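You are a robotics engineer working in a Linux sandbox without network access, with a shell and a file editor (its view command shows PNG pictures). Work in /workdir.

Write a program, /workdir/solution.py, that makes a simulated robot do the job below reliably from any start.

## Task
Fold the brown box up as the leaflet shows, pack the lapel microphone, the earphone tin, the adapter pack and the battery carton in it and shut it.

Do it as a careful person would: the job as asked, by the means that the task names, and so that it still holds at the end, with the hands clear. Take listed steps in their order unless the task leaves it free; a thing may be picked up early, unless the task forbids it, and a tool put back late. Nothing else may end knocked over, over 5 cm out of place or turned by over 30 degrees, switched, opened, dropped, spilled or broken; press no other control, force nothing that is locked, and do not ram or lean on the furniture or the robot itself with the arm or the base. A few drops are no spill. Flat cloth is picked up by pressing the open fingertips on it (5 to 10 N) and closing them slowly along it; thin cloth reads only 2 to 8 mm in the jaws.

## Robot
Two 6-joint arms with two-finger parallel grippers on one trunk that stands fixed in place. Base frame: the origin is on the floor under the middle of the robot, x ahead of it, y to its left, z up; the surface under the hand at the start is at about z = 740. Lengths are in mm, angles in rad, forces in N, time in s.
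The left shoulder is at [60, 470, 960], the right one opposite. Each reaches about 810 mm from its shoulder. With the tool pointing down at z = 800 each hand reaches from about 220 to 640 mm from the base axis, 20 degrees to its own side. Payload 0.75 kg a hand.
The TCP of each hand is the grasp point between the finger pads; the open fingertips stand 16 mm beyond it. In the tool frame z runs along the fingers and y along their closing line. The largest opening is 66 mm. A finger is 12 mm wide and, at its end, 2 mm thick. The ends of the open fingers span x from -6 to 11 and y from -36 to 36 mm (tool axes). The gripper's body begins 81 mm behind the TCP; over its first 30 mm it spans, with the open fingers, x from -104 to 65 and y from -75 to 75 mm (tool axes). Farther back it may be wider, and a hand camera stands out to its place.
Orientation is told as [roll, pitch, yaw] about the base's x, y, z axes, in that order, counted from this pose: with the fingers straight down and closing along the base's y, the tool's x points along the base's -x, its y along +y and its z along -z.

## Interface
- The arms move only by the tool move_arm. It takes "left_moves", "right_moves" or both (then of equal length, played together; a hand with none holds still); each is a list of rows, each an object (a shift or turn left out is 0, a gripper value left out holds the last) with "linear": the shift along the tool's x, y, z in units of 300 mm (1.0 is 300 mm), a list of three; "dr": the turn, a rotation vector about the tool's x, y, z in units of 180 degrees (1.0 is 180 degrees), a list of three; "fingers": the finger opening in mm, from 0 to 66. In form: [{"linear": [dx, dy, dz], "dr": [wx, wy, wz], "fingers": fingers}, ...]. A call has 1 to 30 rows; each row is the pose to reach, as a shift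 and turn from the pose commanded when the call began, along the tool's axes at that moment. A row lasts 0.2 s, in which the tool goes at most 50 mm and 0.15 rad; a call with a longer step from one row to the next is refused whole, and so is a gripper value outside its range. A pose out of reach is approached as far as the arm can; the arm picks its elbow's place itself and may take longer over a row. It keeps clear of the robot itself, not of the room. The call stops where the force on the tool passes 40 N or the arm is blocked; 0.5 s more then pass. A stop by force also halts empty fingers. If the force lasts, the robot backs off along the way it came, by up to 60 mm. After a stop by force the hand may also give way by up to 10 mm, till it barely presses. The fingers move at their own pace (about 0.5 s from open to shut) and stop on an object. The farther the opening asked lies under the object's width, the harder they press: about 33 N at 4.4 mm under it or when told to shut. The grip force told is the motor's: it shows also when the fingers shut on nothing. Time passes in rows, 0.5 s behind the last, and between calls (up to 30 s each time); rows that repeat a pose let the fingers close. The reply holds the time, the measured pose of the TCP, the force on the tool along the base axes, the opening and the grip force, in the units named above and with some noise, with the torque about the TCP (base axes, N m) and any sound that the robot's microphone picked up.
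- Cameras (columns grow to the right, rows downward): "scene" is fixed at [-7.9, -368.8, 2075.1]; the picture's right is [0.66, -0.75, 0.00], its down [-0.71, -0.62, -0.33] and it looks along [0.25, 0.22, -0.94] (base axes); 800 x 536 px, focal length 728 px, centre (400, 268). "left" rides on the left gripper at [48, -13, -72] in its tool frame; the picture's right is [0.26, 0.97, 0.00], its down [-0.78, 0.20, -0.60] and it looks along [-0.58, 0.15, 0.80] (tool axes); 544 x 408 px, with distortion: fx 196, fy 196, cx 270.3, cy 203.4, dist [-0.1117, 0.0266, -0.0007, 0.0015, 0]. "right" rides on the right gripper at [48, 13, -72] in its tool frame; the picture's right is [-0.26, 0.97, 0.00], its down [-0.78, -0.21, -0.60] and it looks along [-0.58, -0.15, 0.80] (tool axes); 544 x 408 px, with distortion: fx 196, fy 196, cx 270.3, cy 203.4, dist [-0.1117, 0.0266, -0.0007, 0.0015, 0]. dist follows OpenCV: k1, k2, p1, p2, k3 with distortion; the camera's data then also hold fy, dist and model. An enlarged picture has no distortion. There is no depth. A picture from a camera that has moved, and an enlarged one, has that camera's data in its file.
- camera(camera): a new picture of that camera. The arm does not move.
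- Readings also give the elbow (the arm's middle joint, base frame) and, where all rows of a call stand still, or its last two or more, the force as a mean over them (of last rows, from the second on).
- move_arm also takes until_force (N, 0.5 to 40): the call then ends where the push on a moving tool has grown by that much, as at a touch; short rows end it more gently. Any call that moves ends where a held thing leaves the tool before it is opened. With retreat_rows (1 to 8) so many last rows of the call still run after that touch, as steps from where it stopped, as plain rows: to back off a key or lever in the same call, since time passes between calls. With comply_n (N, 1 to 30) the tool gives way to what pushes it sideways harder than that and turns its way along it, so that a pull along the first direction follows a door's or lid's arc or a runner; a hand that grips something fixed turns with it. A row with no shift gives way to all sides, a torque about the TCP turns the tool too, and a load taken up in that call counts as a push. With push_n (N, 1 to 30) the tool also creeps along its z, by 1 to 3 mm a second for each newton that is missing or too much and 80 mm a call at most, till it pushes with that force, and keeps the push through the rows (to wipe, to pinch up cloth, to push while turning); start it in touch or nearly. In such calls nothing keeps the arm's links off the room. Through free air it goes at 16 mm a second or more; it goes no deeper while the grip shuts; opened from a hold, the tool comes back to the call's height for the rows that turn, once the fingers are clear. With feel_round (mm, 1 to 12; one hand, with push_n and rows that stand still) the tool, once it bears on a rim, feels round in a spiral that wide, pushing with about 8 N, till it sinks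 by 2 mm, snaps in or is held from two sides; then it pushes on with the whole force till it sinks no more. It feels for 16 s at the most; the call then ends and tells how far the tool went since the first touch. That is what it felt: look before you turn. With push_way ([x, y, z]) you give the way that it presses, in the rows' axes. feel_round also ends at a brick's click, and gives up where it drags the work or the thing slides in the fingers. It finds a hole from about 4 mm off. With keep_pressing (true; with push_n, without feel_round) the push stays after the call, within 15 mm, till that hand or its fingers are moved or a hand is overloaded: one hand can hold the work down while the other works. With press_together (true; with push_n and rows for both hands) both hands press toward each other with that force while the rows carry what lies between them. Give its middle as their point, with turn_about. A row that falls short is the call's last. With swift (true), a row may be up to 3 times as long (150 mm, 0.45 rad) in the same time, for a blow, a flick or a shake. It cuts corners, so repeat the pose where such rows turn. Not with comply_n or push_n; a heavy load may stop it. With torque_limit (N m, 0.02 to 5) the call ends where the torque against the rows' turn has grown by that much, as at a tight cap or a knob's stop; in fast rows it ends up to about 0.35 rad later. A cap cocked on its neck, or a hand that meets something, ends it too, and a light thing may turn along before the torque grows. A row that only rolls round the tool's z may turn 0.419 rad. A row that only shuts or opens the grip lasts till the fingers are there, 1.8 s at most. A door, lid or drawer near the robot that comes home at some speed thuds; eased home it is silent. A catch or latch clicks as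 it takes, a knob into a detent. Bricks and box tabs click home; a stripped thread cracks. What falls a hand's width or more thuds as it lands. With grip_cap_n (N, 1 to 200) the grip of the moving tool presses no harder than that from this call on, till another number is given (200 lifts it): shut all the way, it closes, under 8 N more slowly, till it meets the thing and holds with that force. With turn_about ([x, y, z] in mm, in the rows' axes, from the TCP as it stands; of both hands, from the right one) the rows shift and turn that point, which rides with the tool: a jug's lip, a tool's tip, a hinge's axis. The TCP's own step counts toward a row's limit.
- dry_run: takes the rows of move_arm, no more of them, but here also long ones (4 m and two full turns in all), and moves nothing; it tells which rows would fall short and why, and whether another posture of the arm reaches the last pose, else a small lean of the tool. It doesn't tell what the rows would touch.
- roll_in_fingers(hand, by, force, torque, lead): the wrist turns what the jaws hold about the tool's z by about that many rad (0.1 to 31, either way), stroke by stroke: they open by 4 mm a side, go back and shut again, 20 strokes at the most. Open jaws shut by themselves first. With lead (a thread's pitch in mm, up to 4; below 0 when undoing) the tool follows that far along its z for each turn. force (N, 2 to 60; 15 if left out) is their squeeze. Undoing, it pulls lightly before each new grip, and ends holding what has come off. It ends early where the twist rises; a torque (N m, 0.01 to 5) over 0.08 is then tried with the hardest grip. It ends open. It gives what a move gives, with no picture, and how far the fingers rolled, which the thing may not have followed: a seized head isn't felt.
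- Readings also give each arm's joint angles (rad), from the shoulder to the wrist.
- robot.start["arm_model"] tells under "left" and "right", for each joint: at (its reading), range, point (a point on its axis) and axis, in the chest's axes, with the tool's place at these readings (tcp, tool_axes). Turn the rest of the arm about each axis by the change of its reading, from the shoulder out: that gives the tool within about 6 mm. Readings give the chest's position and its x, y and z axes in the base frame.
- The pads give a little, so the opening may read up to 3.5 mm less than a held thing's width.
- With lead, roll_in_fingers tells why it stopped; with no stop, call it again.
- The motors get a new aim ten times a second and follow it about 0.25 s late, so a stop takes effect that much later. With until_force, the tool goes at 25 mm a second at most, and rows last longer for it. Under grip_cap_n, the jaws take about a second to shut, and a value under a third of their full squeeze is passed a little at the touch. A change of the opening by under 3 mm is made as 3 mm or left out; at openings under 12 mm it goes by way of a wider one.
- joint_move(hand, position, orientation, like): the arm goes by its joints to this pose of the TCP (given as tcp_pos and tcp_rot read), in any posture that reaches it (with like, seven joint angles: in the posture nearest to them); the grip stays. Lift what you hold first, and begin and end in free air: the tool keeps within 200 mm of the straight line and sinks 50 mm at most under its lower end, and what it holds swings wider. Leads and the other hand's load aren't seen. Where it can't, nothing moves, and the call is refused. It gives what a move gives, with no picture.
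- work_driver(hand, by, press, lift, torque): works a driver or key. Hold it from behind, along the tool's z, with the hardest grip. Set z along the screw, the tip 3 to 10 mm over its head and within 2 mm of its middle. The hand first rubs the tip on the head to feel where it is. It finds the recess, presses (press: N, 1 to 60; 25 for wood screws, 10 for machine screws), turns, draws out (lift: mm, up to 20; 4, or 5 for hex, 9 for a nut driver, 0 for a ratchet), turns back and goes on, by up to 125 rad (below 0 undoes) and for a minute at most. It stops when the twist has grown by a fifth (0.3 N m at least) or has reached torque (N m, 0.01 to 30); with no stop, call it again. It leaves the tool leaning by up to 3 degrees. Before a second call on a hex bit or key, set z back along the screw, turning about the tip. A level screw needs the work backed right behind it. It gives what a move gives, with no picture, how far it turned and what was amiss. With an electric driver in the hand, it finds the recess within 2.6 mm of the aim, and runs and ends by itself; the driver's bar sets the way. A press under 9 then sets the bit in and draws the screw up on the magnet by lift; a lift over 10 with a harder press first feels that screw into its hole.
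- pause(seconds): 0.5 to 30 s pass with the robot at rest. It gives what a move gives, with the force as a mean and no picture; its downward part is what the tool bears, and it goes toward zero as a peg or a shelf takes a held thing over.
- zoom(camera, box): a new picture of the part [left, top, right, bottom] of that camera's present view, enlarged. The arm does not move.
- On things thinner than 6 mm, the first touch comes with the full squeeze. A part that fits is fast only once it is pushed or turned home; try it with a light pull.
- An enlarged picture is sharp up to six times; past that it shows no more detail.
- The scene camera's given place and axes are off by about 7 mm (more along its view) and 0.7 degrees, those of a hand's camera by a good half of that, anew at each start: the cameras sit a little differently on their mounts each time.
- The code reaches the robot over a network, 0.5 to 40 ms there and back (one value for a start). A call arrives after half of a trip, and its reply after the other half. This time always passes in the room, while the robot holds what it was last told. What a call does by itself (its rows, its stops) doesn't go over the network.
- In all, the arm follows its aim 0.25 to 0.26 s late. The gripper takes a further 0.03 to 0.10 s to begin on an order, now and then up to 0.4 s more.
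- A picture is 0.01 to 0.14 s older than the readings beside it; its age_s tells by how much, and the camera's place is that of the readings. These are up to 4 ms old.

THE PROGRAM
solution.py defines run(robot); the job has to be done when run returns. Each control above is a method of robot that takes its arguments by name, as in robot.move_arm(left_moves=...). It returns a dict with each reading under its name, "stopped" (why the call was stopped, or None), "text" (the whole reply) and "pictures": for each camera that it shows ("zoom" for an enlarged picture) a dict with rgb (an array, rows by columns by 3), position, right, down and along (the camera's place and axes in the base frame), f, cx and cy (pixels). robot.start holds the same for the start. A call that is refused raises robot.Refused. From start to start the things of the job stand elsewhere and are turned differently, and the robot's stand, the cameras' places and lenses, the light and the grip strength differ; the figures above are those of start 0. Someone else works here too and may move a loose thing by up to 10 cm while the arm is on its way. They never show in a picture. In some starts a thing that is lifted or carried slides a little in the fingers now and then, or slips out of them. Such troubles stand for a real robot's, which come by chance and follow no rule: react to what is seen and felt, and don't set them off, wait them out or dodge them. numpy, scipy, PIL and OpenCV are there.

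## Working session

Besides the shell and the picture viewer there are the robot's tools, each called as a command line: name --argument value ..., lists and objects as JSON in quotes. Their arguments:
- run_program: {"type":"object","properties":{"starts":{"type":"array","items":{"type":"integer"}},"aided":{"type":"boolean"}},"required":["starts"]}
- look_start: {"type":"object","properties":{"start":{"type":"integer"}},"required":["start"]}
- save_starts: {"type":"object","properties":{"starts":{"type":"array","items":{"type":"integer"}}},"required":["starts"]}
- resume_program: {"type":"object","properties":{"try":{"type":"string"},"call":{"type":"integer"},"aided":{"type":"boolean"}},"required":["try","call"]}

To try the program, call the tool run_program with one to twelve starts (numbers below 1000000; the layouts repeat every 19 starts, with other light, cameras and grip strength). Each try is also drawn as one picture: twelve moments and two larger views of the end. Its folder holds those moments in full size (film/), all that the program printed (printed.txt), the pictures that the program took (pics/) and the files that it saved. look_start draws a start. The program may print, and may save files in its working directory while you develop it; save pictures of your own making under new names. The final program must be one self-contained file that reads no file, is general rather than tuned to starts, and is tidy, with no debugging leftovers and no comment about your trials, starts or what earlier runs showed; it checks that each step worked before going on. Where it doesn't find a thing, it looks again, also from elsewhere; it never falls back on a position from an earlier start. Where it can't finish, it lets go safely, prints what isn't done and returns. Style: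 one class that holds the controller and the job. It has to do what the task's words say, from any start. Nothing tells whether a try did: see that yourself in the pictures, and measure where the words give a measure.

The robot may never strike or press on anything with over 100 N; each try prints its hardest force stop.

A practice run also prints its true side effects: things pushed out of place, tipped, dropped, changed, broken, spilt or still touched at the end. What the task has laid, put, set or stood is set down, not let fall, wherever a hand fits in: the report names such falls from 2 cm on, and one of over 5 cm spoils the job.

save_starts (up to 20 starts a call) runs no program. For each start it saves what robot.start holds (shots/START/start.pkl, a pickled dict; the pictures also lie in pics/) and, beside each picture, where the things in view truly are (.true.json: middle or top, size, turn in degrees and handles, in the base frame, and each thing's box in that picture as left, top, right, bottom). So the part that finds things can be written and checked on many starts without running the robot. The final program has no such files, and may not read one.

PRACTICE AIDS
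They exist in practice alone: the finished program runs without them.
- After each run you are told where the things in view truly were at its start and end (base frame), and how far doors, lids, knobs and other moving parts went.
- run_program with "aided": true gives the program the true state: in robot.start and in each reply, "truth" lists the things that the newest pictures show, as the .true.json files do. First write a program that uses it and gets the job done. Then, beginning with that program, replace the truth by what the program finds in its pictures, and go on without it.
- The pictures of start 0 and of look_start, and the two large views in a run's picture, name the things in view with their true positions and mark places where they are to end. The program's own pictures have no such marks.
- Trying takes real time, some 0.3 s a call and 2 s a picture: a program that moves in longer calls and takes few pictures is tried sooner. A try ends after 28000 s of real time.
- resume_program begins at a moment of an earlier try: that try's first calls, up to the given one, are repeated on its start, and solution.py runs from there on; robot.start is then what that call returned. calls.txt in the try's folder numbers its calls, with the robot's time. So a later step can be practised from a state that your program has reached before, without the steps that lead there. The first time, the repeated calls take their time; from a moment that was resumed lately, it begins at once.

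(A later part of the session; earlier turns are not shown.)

```bash
cd /workdir; ls; cat mk.sh; cat src/a_geom.py; cat src/b_blank.py
```

```text
__pycache__
an1.py
an10.py
an11.py
an2.py
an3.py
an4.py
an5.py
an6.py
an7.py
an8.py
an9.py
e1.py
e10.py
e11.py
e12.py
e2.py
e3.py
e4.py
e5.py
e6.py
e7.py
e8.py
e9.py
last.sh
lib.py
lib0.py
mk.sh
mock.py
notes.sh
pics
rect.py
runs
sheet.py
shots
solution.py
src
srch.py
start0
t1.py
tmp
vis0.py
#!/bin/bash
cd /workdir; cat src/[a-c]_*.py $(ls src/d_*.py src/e_*.py 2>/dev/null) src/dev.py $1 > solution.py; cat src/[a-c]_*.py $(ls src/d_*.py src/e_*.py 2>/dev/null) src/dev.py > lib.py; python3 -m py_compile solution.py
import cv2
import numpy as np
from scipy.interpolate import interp1d
from scipy.ndimage import gaussian_filter, map_coordinates
from scipy.optimize import least_squares
from scipy.spatial.transform import Rotation

# ---------------------------------------------------------------- rigid motions

DOWN = np.diag([-1.0, 1.0, -1.0])


def rx(a):
    c, s = np.cos(a), np.sin(a)
    return np.array([[1, 0, 0], [0, c, -s], [0, s, c]])


def ry(a):
    c, s = np.cos(a), np.sin(a)
    return np.array([[c, 0, s], [0, 1, 0], [-s, 0, c]])


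def rz(a):
    c, s = np.cos(a), np.sin(a)
    return np.array([[c, -s, 0], [s, c, 0], [0, 0, 1]])


def rotvec(R):
    return Rotation.from_matrix(R).as_rotvec()


def rotmat(w):
    return cv2.Rodrigues(np.asarray(w, float))[0]


def pose(R, p):
    T = np.eye(4)
    T[:3, :3] = R
    T[:3, 3] = p
    return T


def shift(p):
    return pose(np.eye(3), p)


def inv(T):
    return pose(T[:3, :3].T, -T[:3, :3].T @ T[:3, 3])


def carry(T, points):
    return np.asarray(points, float) @ T[:3, :3].T + T[:3, 3]


def unit(v):
    v = np.asarray(v, float)
    return v / np.linalg.norm(v)


def blend(A, B, f):
    turn = rotvec(A[:3, :3].T @ B[:3, :3])
    return pose(A[:3, :3] @ rotmat(f * turn), A[:3, 3] + f * (B[:3, 3] - A[:3, 3]))


def apart(A, B):
    """Distance in mm and angle in rad between two poses."""
    return np.linalg.norm(A[:3, 3] - B[:3, 3]), np.linalg.norm(rotvec(A[:3, :3].T @ B[:3, :3]))


def nudged(T, x):
    """T shifted by x[:3] and turned by x[3:], a turn counting as mm at a lever of 200 mm."""
    return pose(rotmat(x[3:6] / 200) @ T[:3, :3], T[:3, 3] + x[:3])


def spread(values, along):
    """Values in between those of a list, at fractional indices."""
    return interp1d(np.arange(len(values)), np.asarray(values, float), axis=0)(along)


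def yaw_of(T):
    return np.arctan2(T[1, 0], T[0, 0])


# ---------------------------------------------------------------- the arms

HANDS = ("left", "right")
MIRROR = {"left": -1.0, "right": 1.0}
SHOULDER = {"left": np.array([60.0, 470.0, 960.0]), "right": np.array([60.0, -470.0, 960.0])}
UPPER_ARM, FOREARM, WRIST_TO_TCP = np.array([60.0, 0.0, 300.0]), 300.0, 199.7
JOINT_LOW = np.array([-3.05, -1.81, 0.04, -3.05, -1.83, -3.05])
JOINT_HIGH = np.array([3.05, 1.22, 3.10, 3.05, 2.19, 3.05])
TIP = shift([2.5, 0.0, 16.0])          # the middle between the fingertips, from the TCP
HALF_TIP = 5.7                         # half a fingertip's width
FINGER_RAKE = 6.0                      # degrees that a finger's inner face leans back
FINGER = np.array([[x * (HALF_TIP + 0.3 * s), y, -s] for s in np.arange(0, 60, 0.5)      # its edges, from its tip
                   for x in (-1, 1) for y in (0.105 * s, 2 + 0.443 * s)])


def links(hand, q):
    """Pose of the TCP, and a point on each joint's axis with that axis."""
    s, shoulder = MIRROR[hand], SHOULDER[hand]
    R1 = rz(s * q[0])
    elbow = shoulder + R1 @ ry(q[1]) @ UPPER_ARM
    R3 = R1 @ ry(q[1] + q[2])
    wrist = elbow + FOREARM * R3[:, 2]
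    R4 = R3 @ rz(s * q[3])
    R6 = R4 @ ry(q[4]) @ rz(s * q[5])
    points = np.array([shoulder, shoulder, elbow, wrist, wrist, wrist])
    axes = np.array([[0, 0, s], R1[:, 1], R1[:, 1], s * R3[:, 2], R4[:, 1], s * R6[:, 2]])
    return pose(R6, wrist + WRIST_TO_TCP * R6[:, 2]), points, axes


def forward(hand, q):
    return links(hand, q)[0]


def inverse(hand, T):
    """Joint angles for a pose of the TCP (elbow up, wrist unflipped), or None out of reach."""
    s = MIRROR[hand]
    w = T[:3, 3] - WRIST_TO_TCP * T[:3, 2] - SHOULDER[hand]
    upper, crook = np.linalg.norm(UPPER_ARM), np.arctan2(UPPER_ARM[0], UPPER_ARM[2])
    c = (w @ w - upper ** 2 - FOREARM ** 2) / (2 * upper * FOREARM)
    if abs(c) > 1:
        return None
    bend, q1 = np.arccos(c), np.arctan2(w[1], w[0])
    lean = np.arctan2(np.hypot(w[0], w[1]), w[2]) - np.arctan2(FOREARM * np.sin(bend), upper + FOREARM * c)
    M = (rz(q1) @ ry(lean + bend)).T @ T[:3, :3]
    return np.array([s * q1, lean - crook, bend + crook, s * np.arctan2(M[1, 2], M[0, 2]),
                     np.arccos(np.clip(M[2, 2], -1, 1)), s * np.arctan2(M[2, 1], -M[2, 0])])


def jacobian(hand, q):
    """How the fingertips' middle shifts (mm) with each joint (rad)."""
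    T, points, axes = links(hand, q)
    return np.cross(axes, (T @ TIP)[:3, 3] - points).T


def lag(hand, q, way):
    """By how much the joints stay behind their aim, from friction (`way` says where each last
    turned, from -1 to 1) and from the arm's weight."""
    reach = np.linalg.norm((links(hand, q)[1][3] - SHOULDER[hand])[:2]) / 500
    friction = np.array([0.12, 0.2 + 0.66 * reach, 0.4, 0.15, 0.18, 0.17])
    return np.radians(way * friction - [0, 1.05 * reach - 0.55, 0, -0.35 * MIRROR[hand], 0.2, 0])


def ease(hand, tip):
    """How far a pose of the fingertips lies inside the arm's comfortable range; below 0 outside."""
    q = inverse(hand, tip @ inv(TIP))
    if q is None:
        return -30.0 - np.linalg.norm(carry(tip, [0, 0, -WRIST_TO_TCP - TIP[2, 3]]) - SHOULDER[hand]) / 100
    return np.degrees(min((q - JOINT_LOW).min() - 0.12, (JOINT_HIGH - q).min() - 0.12, q[2] - 0.75, q[4] - 0.26))


def aim(lean, heading, roll):
    """Tool axes: the fingers point `lean` degrees off straight down, toward `heading` (degrees
    from +x); with roll 0 they close along y and with roll 90 along x, before the lean."""
    h = np.radians(heading)
    return rotmat(np.radians(lean) * np.array([np.sin(h), -np.cos(h), 0])) @ rz(np.radians(roll)) @ DOWN


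def hold(lean_x, lean_y, roll):
    """Tool axes: upright and rolled, then with the fingers leant toward +x and +y (degrees)."""
    z = unit([np.tan(np.radians(lean_x)), np.tan(np.radians(lean_y)), -1])
    level = rz(np.radians(roll))[:, 0]
    y = unit(np.cross(level, z))
    return np.column_stack([np.cross(y, z), y, z])


# ---------------------------------------------------------------- the blank
# Box frame: origin on the table under the middle of the floor panel, x across the blank and away
# from the robot, y along it toward the lid, z up.

TABLE = 740.0
CARD = 2.8
HALF_OUTLINE = [(76, 355.5), (87.7, 314.8), (93, 314.8), (93, 308), (133.3, 292.2), (133.3, 192.4),
                (122.5, 171.6), (109, 155.3), (99.5, 149.5), (93, 147.6), (93, 141.7), (97, 141.7), (97, 89),
                (100, 89), (100, 145.2), (134.4, 145.2), (143.8, 126), (143.8, 88.8), (145.6, 88.8),
                (145.6, -88.6), (143.8, -88.6), (143.8, -127.2), (134, -147.2), (100, -147.2), (100, -141),
                (94.2, -141), (90.8, -193.3), (70, -193.3), (69, -196.3), (37.5, -196.3), (36.5, -193.3)]
OUTLINE = np.array(HALF_OUTLINE + [(-x, y) for x, y in HALF_OUTLINE[::-1]])


def mirrored(half):
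    return half + [(-x, y) for x, y in half[::-1]]


# Each panel: the panel it hangs on, a point of its crease, the way from there to its free edge
# (degrees from +x) and its corners, all as they lie in the flat blank.
PANELS = {
    "floor": (None, (0, 0), 0, mirrored([(96.5, 91.6), (96.5, -91.6)])),
    "front wall": ("floor", (0, -91.6), -90, mirrored([(98, -91.6), (98, -140.5)])),
    "wall top": ("front wall", (0, -140.5), -90, mirrored([(94.2, -140.5), (94, -147.4)])),
    "inner wall": ("wall top", (0, -147.4), -90, mirrored([(94, -147.4), (90.8, -193.3)])),
    "back wall": ("floor", (0, 91.6), 90, mirrored([(97, 140.5), (97, 91.6)])),
    "lid": ("back wall", (0, 140.5), 90, mirrored([(92.5, 314), (92.5, 140.5)])),
    "flap": ("lid", (0, 314), 90, mirrored([(76, 355.5), (88, 314)])),
}
ENDS = {"near": -1, "far": 1}
for end, s in ENDS.items():
    for name, parent, crease, way, corners in [
            ("side", "floor", (96.5, 0), 90 - 90 * s, [(145.6, 88.6), (145.6, -88.6), (96.5, -88.6), (96.5, 88.6)]),
            ("front ear", end + " side", (122, -88.3), -90, [(143.8, -88.3), (143.8, -127.2), (134, -147.2), (100, -147.2), (100, -88.3)]),
            ("back ear", end + " side", (122, 88.3), 90, [(134.4, 145.2), (143.8, 126), (143.8, 88.3), (100, 88.3), (100, 145.2)]),
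            ("wing", "lid", (92, 227), 90 - 90 * s, [(133.3, 292.2), (133.3, 192.4), (122.5, 171.6), (109, 155.3), (99.5, 149.5), (92, 147.6), (92, 308.4)])]:
        PANELS[f"{end} {name}"] = (parent, (s * crease[0], crease[1]), way, [(s * x, y) for x, y in corners[::s]])


def crease_of(panel):
    """A crease's frame in the flat blank: x toward the free edge, y along the crease, z up."""
    _, point, way, _ = PANELS[panel]
    return pose(rz(np.radians(way)), [*point, CARD / 2])


def width_of(panel):
    """From a panel's crease to its free edge."""
    return carry(inv(crease_of(panel)), [(x, y, 0) for x, y in PANELS[panel][3]])[:, 0].max()


def folded(angles):
    """For each panel, the motion from the flat blank to where these fold angles (degrees) put it."""
    motions = {"floor": np.eye(4)}
    for panel, (parent, *_) in PANELS.items():
        if parent:
            crease = crease_of(panel)
            motions[panel] = motions[parent] @ crease @ pose(ry(-np.radians(angles[panel])), 0) @ inv(crease)
    return motions


def outline_samples(step=5.0):
    """Points along the flat blank's rim (box frame) with their outward normals."""
    points, normals = [], []
    for a, b in zip(OUTLINE, np.roll(OUTLINE, -1, 0)):
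        length = np.linalg.norm(b - a)
        in_slit = a[0] == b[0] and 96 < abs(a[0]) < 101
        if length > 10 and not in_slit:
            t = (b - a) / length
            for f in np.linspace(3, length - 3, max(int(length / step), 2)):
                points.append([*(a + t * f), 0.0])
                normals.append([-t[1], t[0], 0.0])
    return np.array(points), np.array(normals)


# ---------------------------------------------------------------- pictures


def camera_pose(picture):
    u, _, vt = np.linalg.svd(np.column_stack([picture["right"], picture["down"], picture["along"]]))
    return pose(u @ vt, picture["position"])


def project(picture, camera, points):
    d = (points - camera[:3, 3]) @ camera[:3, :3]
    z = np.maximum(d[..., 2], 1e-3)
    x, y = d[..., 0] / z, d[..., 1] / z
    if "dist" in picture:
        k1, k2, p1, p2, k3 = picture["dist"]
        r = np.minimum(x * x + y * y, 9)
        g = 1 + r * (k1 + r * (k2 + r * k3))
        x, y = x * g + 2 * p1 * x * y + p2 * (r + 2 * x * x), y * g + p1 * (r + 2 * y * y) + 2 * p2 * x * y
    return np.stack([picture["cx"] + picture["f"] * x, picture["cy"] + picture.get("fy", picture["f"]) * y], -1)


def sample(image, pixels):
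    return map_coordinates(image, [pixels[..., 1] - 0.5, pixels[..., 0] - 0.5], order=1, mode="nearest")


def from_above(picture, camera, frame, xs, ys):
    """The picture laid on the xy plane of `frame`: row i is xs[i], column j is ys[j]."""
    x, y = np.meshgrid(xs, ys, indexing="ij")
    px = project(picture, camera, carry(frame, np.stack([x, y, 0 * x], -1))).astype(np.float32) - 0.5
    return cv2.remap(picture["rgb"], px[..., 0], px[..., 1], cv2.INTER_LINEAR)


def warmth(rgb):
    """Red against blue, whatever the brightness: about 0.3 on the card and 0 on the table."""
    a = rgb.astype(np.float32)
    return (a[..., 0] - a[..., 2]) / (a[..., 0] + a[..., 2] + 25)


def search_blank(picture, camera):
    """Coarse pose of the flat blank on the table, and how well it matches (1 is perfect)."""
    cell = 4.0
    xs, ys = np.arange(-100, 1100, cell), np.arange(-700, 800, cell)
    top = from_above(picture, camera, shift([0, 0, TABLE + CARD]), xs, ys)
    warm = warmth(top)
    lit = top.mean(2) > 45
    warm -= np.median(warm[lit & (abs(xs - 500) < 250)[:, None] & (abs(ys) < 450)[None]].clip(max=0.12))
    score = (np.clip((warm - 0.09) / 0.04, -1, 1) * np.where(lit, 1, 0.3)).astype(np.float32)
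    best, mid = (-np.inf,), 100
    for yaw in np.radians(np.arange(-50, 51, 2)):
        shape = np.zeros((2 * mid + 1, 2 * mid + 1), np.uint8)
        cv2.fillPoly(shape, [np.round((OUTLINE @ rz(yaw)[:2, :2].T)[:, ::-1] / cell + mid).astype(np.int32)], 1)
        ring = cv2.dilate(shape, np.ones((9, 9), np.uint8)) - shape
        match = cv2.matchTemplate(score, (shape / shape.sum() - ring / ring.sum()).astype(np.float32), cv2.TM_CCORR)
        i, j = np.unravel_index(match.argmax(), match.shape)
        best = max(best, (match[i, j] / 2, yaw, xs[i + mid], ys[j + mid]))
    return pose(rz(best[1]), [best[2], best[3], TABLE]), best[0]


def fit_rim(picture, camera, reaches=(24, 16, 10, 6, 4, 3, 3)):
    """Refines a camera's pose in the box frame on the flat blank's rim. Gives the pose, its
    covariance and the number of rim points that agree, or None."""
    points, normals = outline_samples()
    rgb = picture["rgb"].astype(np.float32)
    brown, light = gaussian_filter(rgb[..., 0] - rgb[..., 2], 0.6), rgb.mean(2)
    height, width = light.shape
    x = np.zeros(6)
    for reach in reaches:
        T = nudged(camera, x)
        facing = ((T[:3, 3] - points) * normals).sum(1) > 0
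        rim = points + np.outer(np.where(facing, 0, CARD), [0, 0, 1])
        px = project(picture, T, rim)
        along = project(picture, T, rim + np.cross(normals, [0, 0, 1])) - px
        n = np.c_[-along[:, 1], along[:, 0]] / (np.linalg.norm(along, axis=1)[:, None] + 1e-9)
        n *= np.sign(((project(picture, T, rim + normals) - px) * n).sum(1))[:, None]
        steps = np.arange(-reach - 3, reach + 3.01, 0.5)
        line = px[:, None] + steps[None, :, None] * n[:, None]
        b, lum = sample(brown, line), sample(light, line)
        fall = (b[:, :-4] - b[:, 4:])[:, 4:-4]
        i, k = np.arange(len(px)), np.clip(fall.argmax(1), 1, fall.shape[1] - 2)
        before, peak, after = fall[i, k - 1], fall[i, k], fall[i, k + 1]
        offset = steps[k + 6] + 0.5 * np.clip(0.5 * (before - after) / np.minimum(before - 2 * peak + after, -1e-6), -1, 1)
        ok = (px > 4).all(1) & (px < [width - 4, height - 4]).all(1) & ((rim - T[:3, 3]) @ T[:3, 2] > 20)
        ok &= (peak > 8) & (lum[i, k + 12] > 0.55 * lum[i, k]) & (b[i, k + 12] < b[i, k] - 0.2 * lum[i, k])
        if ok.sum() < 30:
            return None
        seen = (px + offset[:, None] * n)[ok]
        fit = least_squares(lambda x: np.r_[((project(picture, nudged(camera, x), rim[ok]) - seen) * n[ok]).sum(1), 0.01 * x],
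                            x, loss="cauchy", f_scale=max(reach / 8, 0.4))
        x = fit.x
    agree = int((abs(fit.fun[:-6]) < 0.8).sum())
    if agree < 0.75 * ok.sum():
        return None
    return nudged(camera, x), 0.25 * np.linalg.inv(fit.jac.T @ fit.jac), agree


FINGER_ENDS = [np.array([[-2.8, s * 33.2, 16], [8.4, s * 33.2, 16], [8.4, s * 35, 16]]) for s in (1, -1)]


def fingertip_bounds(pictures, mount):
    """For each open fingertip in a hand camera's view: some directions, and how far it reaches along them."""
    light = np.sort([p["rgb"].mean(2) for p in pictures], axis=0)[-2].astype(np.float32)
    fine = cv2.resize(light, None, fx=4, fy=4, interpolation=cv2.INTER_CUBIC)
    rows, columns = np.indices(fine.shape)
    bounds = []
    for end in FINGER_ENDS:
        middle = end.mean(0)
        tip, root = project(pictures[0], mount, np.array([middle, middle * [1, 1.1, 0]]))
        near = np.hypot(columns / 4 - tip[0], rows / 4 - tip[1]) < 30
        dark = near & (fine < np.percentile(fine[near], [4, 80]).mean())
        _, labels, stats, _ = cv2.connectedComponentsWithStats(dark.astype(np.uint8))
        finger = labels == 1 + stats[1:, cv2.CC_STAT_AREA].argmax()
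        ways = np.array([rz(a)[:2, :2] @ unit(tip - root) for a in np.radians([-50, -25, 0, 25, 50])])
        bounds.append((ways, ((np.c_[columns[finger], rows[finger]] + 0.5) / 4 @ ways.T).max(0)))
    return bounds
```

```bash
cd /workdir; cat src/c_core.py
```

```text
# ---------------------------------------------------------------- the controller and the job

JOINT_STIFFNESS = np.array([90.0, 250.0, 230.0, 45.0, 140.0, 15.0]) * 1000      # N mm a rad
JOINT_ERROR = np.radians([1.2, 0.4, 0.5, 2.0, 1.5, 1.2])
MOUNT_ERROR = np.array([3.0, 3.0, 6.0, 2.5, 2.5, 2.5])
SPRING_BACK = 25.0                     # degrees that a crease opens again
PARKED = {hand: pose(aim(0, 0, 0), [300, -520 * MIRROR[hand], 1000]) for hand in HANDS}


class GiveUp(Exception):
    """A step that can't be done."""


class BoxPacker:
    def __init__(self, robot):
        self.robot = robot
        self.reply = robot.start
        self.scene = {k: v for k, v in robot.start["pictures"]["scene"].items() if k != "rgb"}
        self.scene_camera = camera_pose(self.scene)
        self.command = {h: self.read_pose(h) for h in HANDS}
        self.wanted = {h: self.read_joints(h) for h in HANDS}
        self.trim = {h: np.zeros(3) for h in HANDS}
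        self.way = {h: np.zeros(6) for h in HANDS}
        self.push = {h: np.zeros(3) for h in HANDS}
        self.zero = {h: np.zeros(6) for h in HANDS}
        self.mount = {h: inv(self.read_pose(h)) @ camera_pose(robot.start["pictures"][h]) for h in HANDS}
        self.told_mount = dict(self.mount)
        self.holder = None
        self.box = None
        self.angle = {panel: 0.0 for panel in PANELS if panel != "floor"}

    # -------- readings

    def read_pose(self, hand):
        roll, pitch, yaw = self.reply[hand + "_tcp_rot"]
        return pose(rz(yaw) @ ry(pitch) @ rx(roll) @ DOWN, self.reply[hand + "_tcp_pos"])

    def read_joints(self, hand):
        told = np.delete(self.reply[hand + "_joint angles"], 2)
        finer = inverse(hand, self.read_pose(hand))
        return finer if finer is not None and abs(finer - told).max() < 0.01 else told

    def tip(self, hand):
        """Where the fingertips truly are."""
        return forward(hand, self.read_joints(hand) + self.zero[hand]) @ TIP

    def target(self, hand):
        """Where the fingertips were last sent."""
        return forward(hand, self.wanted[hand] + self.zero[hand]) @ TIP

    def joints_for(self, hand, tip):
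        q = inverse(hand, tip @ inv(TIP))
        if q is None or (q - self.zero[hand] < JOINT_LOW).any() or (q - self.zero[hand] > JOINT_HIGH).any():
            raise GiveUp(f"the {hand} hand can't reach {tip[:3, 3].round()}")
        return q - self.zero[hand]

    # -------- moving

    def send(self, joints, fingers=None, push=None, **options):
        """Plays lists of joint angles. Each joint is led by its lag and by what it
        takes for the fingertips to push with the force given. Openings and forces are given for
        each row or once for all; a force given once is taken up evenly."""
        count = max(len(qs) for qs in joints.values())
        forces = {}
        for hand in joints:
            force = np.asarray((push or {}).get(hand, self.push[hand]), float)
            forces[hand] = force if force.ndim == 2 else np.linspace(self.push[hand], force, count + 1)[1:]
        if self.holder and self.holder not in joints:
            forces[self.holder] = [0, 0, self.push[self.holder][2]] - sum(forces.values()) * [1, 1, 0]
            joints = {**joints, self.holder: [self.wanted[self.holder]]}
        poses = {}
        for hand, qs in joints.items():
            poses[hand] = [self.command[hand]]
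            for q, force in zip(list(qs) + [qs[-1]] * (count - len(qs)), forces[hand]):
                self.way[hand] = np.clip(self.way[hand] + (q - self.wanted[hand]) / np.radians(0.1), -1, 1)
                self.wanted[hand], self.push[hand] = q, force
                lead = lag(hand, q, self.way[hand]) + force @ jacobian(hand, q) / JOINT_STIFFNESS
                poses[hand].append(shift(self.trim[hand]) @ forward(hand, q + lead))
        rows = []
        for i in range(count):
            parts = int(max(max(np.divide(apart(p[i], p[i + 1]), (49, 0.145))) for p in poses.values())) + 1
            rows += [(i, {hand: blend(p[i], p[i + 1], (k + 1) / parts) for hand, p in poses.items()}) for k in range(parts)]
        for first in range(0, len(rows), 20):
            call = {}
            for hand in joints:
                call[hand + "_moves"] = moves = []
                for i, row in rows[first:first + 20]:
                    step = inv(self.command[hand]) @ row[hand]
                    moves.append({"linear": (step[:3, 3] / 300).tolist(), "dr": (rotvec(step[:3, :3]) / np.pi).tolist()})
                    if fingers and hand in fingers:
                        moves[-1]["fingers"] = float(np.broadcast_to(fingers[hand], count)[i])
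                self.command[hand] = row[hand]
            self.reply = self.robot.move_arm(**call, **options)
            if self.reply["stopped"] or "out of reach" in self.reply["text"]:
                print("STOP", self.reply["stopped"], [l for l in self.reply["text"].split("\n") if "reach" in l])
                for hand in HANDS:
                    self.command[hand] = self.read_pose(hand)
                    if hand != self.holder:
                        self.wanted[hand] = self.read_joints(hand)
                        self.push[hand], self.trim[hand], self.way[hand] = np.zeros(3), np.zeros(3), np.zeros(6)
                return False
        return True

    def swing(self, fingers=None, **tips):
        """Takes hands to poses by the shortest turn of their joints."""
        ends = {h: self.joints_for(h, T) for h, T in tips.items()}
        self.trim.update({h: np.zeros(3) for h in tips})
        count = max(int(max(abs(q - self.wanted[h]) / [0.07, 0.07, 0.09, 0.13, 0.13, 0.14])) + 1 for h, q in ends.items())
        return self.send({h: np.linspace(self.wanted[h], q, count + 1)[1:] for h, q in ends.items()}, fingers)

    def glide(self, speed=100.0, fingers=None, push=None, **paths):
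        """Takes hands through poses along straight lines, at `speed` mm a second. Openings and
        forces may be given for each pose."""
        paths = {h: [self.target(h)] + (p if isinstance(p, list) else [p]) for h, p in paths.items()}
        joints, along = {h: [] for h in paths}, []
        for i in range(len(next(iter(paths.values()))) - 1):
            gaps = [apart(p[i], p[i + 1]) for p in paths.values()]
            count = int(max(max(mm, 120 * rad) for mm, rad in gaps) / (0.2 * speed)) + 1
            along += [i + (k + 1) / count for k in range(count)]
            for h, p in paths.items():
                joints[h] += [self.joints_for(h, blend(p[i], p[i + 1], (k + 1) / count)) for k in range(count)]
        fingers = {h: spread([w[0], *w], along) if np.ndim(w) else w for h, w in (fingers or {}).items()}
        push = {h: spread([self.push[h], *f], along) if np.ndim(f) == 2 else f for h, f in (push or {}).items()}
        return self.send(joints, fingers, push)

    def lean_on(self, **forces):
        """Changes the force (N, base axes) with which hands push where they are."""
        return self.send({h: [self.wanted[h]] * 3 for h in forces}, push=forces)

    def settle(self, *hands, within=0.8, tries=4):
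        """Corrects the command of hands in free air till they are where they were sent."""
        for _ in range(tries):
            off = [h for h in hands if apart(self.tip(h), self.target(h))[0] > within]
            if not off:
                return
            for h in off:
                miss = (self.target(h) - self.tip(h))[:3, 3]
                turn = self.joints_for(h, shift(miss) @ self.target(h)) - self.wanted[h]
                self.way[h] = np.clip(self.way[h] + turn / np.radians(0.1), -1, 1)
                self.trim[h] = self.trim[h] + miss
            self.send({h: [self.wanted[h]] for h in off})

    def firmer(self, hand, limit):
        """The push, up to `limit` N, that would take a hand under a load to where it was sent."""
        J = jacobian(hand, self.wanted[hand])
        force = self.push[hand] + 0.9 * np.linalg.solve(J / JOINT_STIFFNESS @ J.T + 0.15 * np.eye(3), (self.target(hand) - self.tip(hand))[:3, 3])
        return force * limit / max(np.linalg.norm(force), limit)

    def follow(self, hand, poses, openings=None, limit=11.0):
        """Takes a hand through poses against a load, pushing harder where it falls behind."""
        for i, T in enumerate(poses):
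            self.glide(40, openings and {hand: [openings[i]]}, {hand: self.firmer(hand, limit)}, **{hand: T})
            self.note(hand, f"f{i} {self.push[hand].round()}", self.frame)

    def insist(self, hand, limit=11.0, within=2.5, tries=3):
        """Pushes on till a hand under a load is where it was sent."""
        for _ in range(tries):
            if apart(self.tip(hand), self.target(hand))[0] > within:
                self.lean_on(**{hand: self.firmer(hand, limit)})
                self.note(hand, f"insist {self.push[hand].round()}", self.frame)

    def grip(self, hand, opening, **options):
        self.send({hand: [self.wanted[hand]] * 3}, {hand: opening}, **options)
        return self.reply[hand + "_gripper_width"]

    # -------- looking

    def look(self, hand):
        """A hand camera's picture, and the joint angles it was taken at."""
        picture = self.robot.camera(camera=hand)["pictures"][hand]
        return picture, inverse(hand, camera_pose(picture) @ inv(self.told_mount[hand]))

    def look_down(self, centre, width):
        """The scene camera's view of `width` mm round a place."""
        x, y = project(self.scene, self.scene_camera, np.asarray(centre, float))
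        half = min(width * self.scene["f"] / np.linalg.norm(centre - self.scene_camera[:3, 3]) / 2, 400)
        x, y = np.clip(x, half, 800 - half), np.clip(y, 0.67 * half, 536 - 0.67 * half)
        box = [float(v) for v in (x - half, y - 0.67 * half, x + half, y + 0.67 * half)]
        return self.robot.zoom(camera="scene", box=box)["pictures"]["zoom"]

    def find_blank(self):
        self.swing(fingers={h: 66 for h in HANDS}, **PARKED)
        picture = self.robot.camera(camera="scene")["pictures"]["scene"]
        self.box, match = search_blank(picture, self.scene_camera)
        print("blank", self.box[:3, 3], np.degrees(yaw_of(self.box)), match)

    def calibrate(self):
        """Looks at the flat blank with all cameras and works out where it lies, where the cameras
        truly sit and by how much each joint's reading is off."""
        close = self.look_down(carry(self.box, [0, 80, 0]), 900)
        scene_fit = fit_rim(close, inv(self.box) @ self.scene_camera)
        views, bounds = [], {}
        spots = {"left": [(-90, 60, 110, 20, -40, -40), (-60, 170, 80, 5, -40, 35), (-40, 60, 120, 20, -80, -120),
                          (-80, 0, 70, 30, -30, -80), (-70, 230, 130, 15, -100, -60), (-110, 110, 130, 25, 0, 10)],
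                 "right": [(-90, -70, 110, 20, 40, 40), (-70, -110, 80, 10, 40, -30), (-30, -90, 120, 20, 80, 120),
                           (-80, 0, 70, 35, 30, 80), (-60, -170, 130, 15, 90, 60), (-120, -60, 130, 25, 10, -10)]}
        for hand in HANDS:
            pictures = []
            for x, y, z, lean, heading, roll in spots[hand]:
                self.swing(**{hand: self.within_reach(hand, pose(aim(lean, heading, roll), carry(self.box, [x, y, z])))})
                picture, q = self.look(hand)
                pictures.append(picture)
                fit = fit_rim(picture, inv(self.box) @ forward(hand, q) @ self.told_mount[hand])
                print(hand, None if fit is None else (fit[2], np.sqrt(fit[1].diagonal()).max().round(1)), end="; ")
                if fit is not None:
                    views.append((hand, q, fit[0], np.linalg.cholesky(np.linalg.inv(fit[1] + 0.3 * np.eye(6))).T))
            bounds[hand] = (pictures[0], fingertip_bounds(pictures, self.told_mount[hand]))
            self.swing(**{hand: PARKED[hand]})

        def unpack(x):
            box = pose(rz(x[2] / 200) @ self.box[:3, :3], self.box[:3, 3] + [x[0], x[1], 0])
            zero = {h: x[3 + 12 * i:9 + 12 * i] * JOINT_ERROR for i, h in enumerate(HANDS)}
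            mount = {h: self.told_mount[h] @ nudged(np.eye(4), x[9 + 12 * i:15 + 12 * i] * MOUNT_ERROR)
                     for i, h in enumerate(HANDS)}
            return box, zero, mount

        def misses(x):
            box, zero, mount = unpack(x)
            out = [x[:3] / 20, x[3:]]
            for hand, q, seen, weight in views:
                T = inv(box) @ forward(hand, q + zero[hand]) @ mount[hand]
                out.append(weight @ np.r_[T[:3, 3] - seen[:3, 3], 200 * rotvec(T[:3, :3] @ seen[:3, :3].T)])
            for hand, (picture, found) in bounds.items():
                for end, (ways, reach) in zip(FINGER_ENDS, found):
                    out.append((project(picture, mount[hand], end) @ ways.T).max(0) - reach)
            return np.concatenate(out)

        fit = least_squares(misses, np.zeros(27), loss="soft_l1", f_scale=2.0)
        self.box, self.zero, self.mount = unpack(fit.x)
        print("\ncal rms", fit.fun[27:-20].std().round(2), "fingers", fit.fun[-20:].round(1), "box", self.box[:3, 3], np.degrees(yaw_of(self.box)).round(2))
        print({h: np.degrees(z).round(1) for h, z in self.zero.items()}, (fit.x[9:15] * MOUNT_ERROR).round(1), (fit.x[21:27] * MOUNT_ERROR).round(1))
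        if scene_fit is not None:
            self.scene_camera = self.box @ scene_fit[0]

    def within_reach(self, hand, tip):
        """The pose, leant away from the shoulder if it would else need a nearly straight arm."""
        out = tip[:3, 3] - SHOULDER[hand]
        more = rotmat(np.radians(1) * unit([out[1], -out[0], 0]))
        for _ in range(45):
            if np.linalg.norm(carry(tip, [0, 0, -WRIST_TO_TCP - TIP[2, 3]]) - SHOULDER[hand]) < 580:
                break
            tip = pose(more @ tip[:3, :3], tip[:3, 3])
        return tip
```

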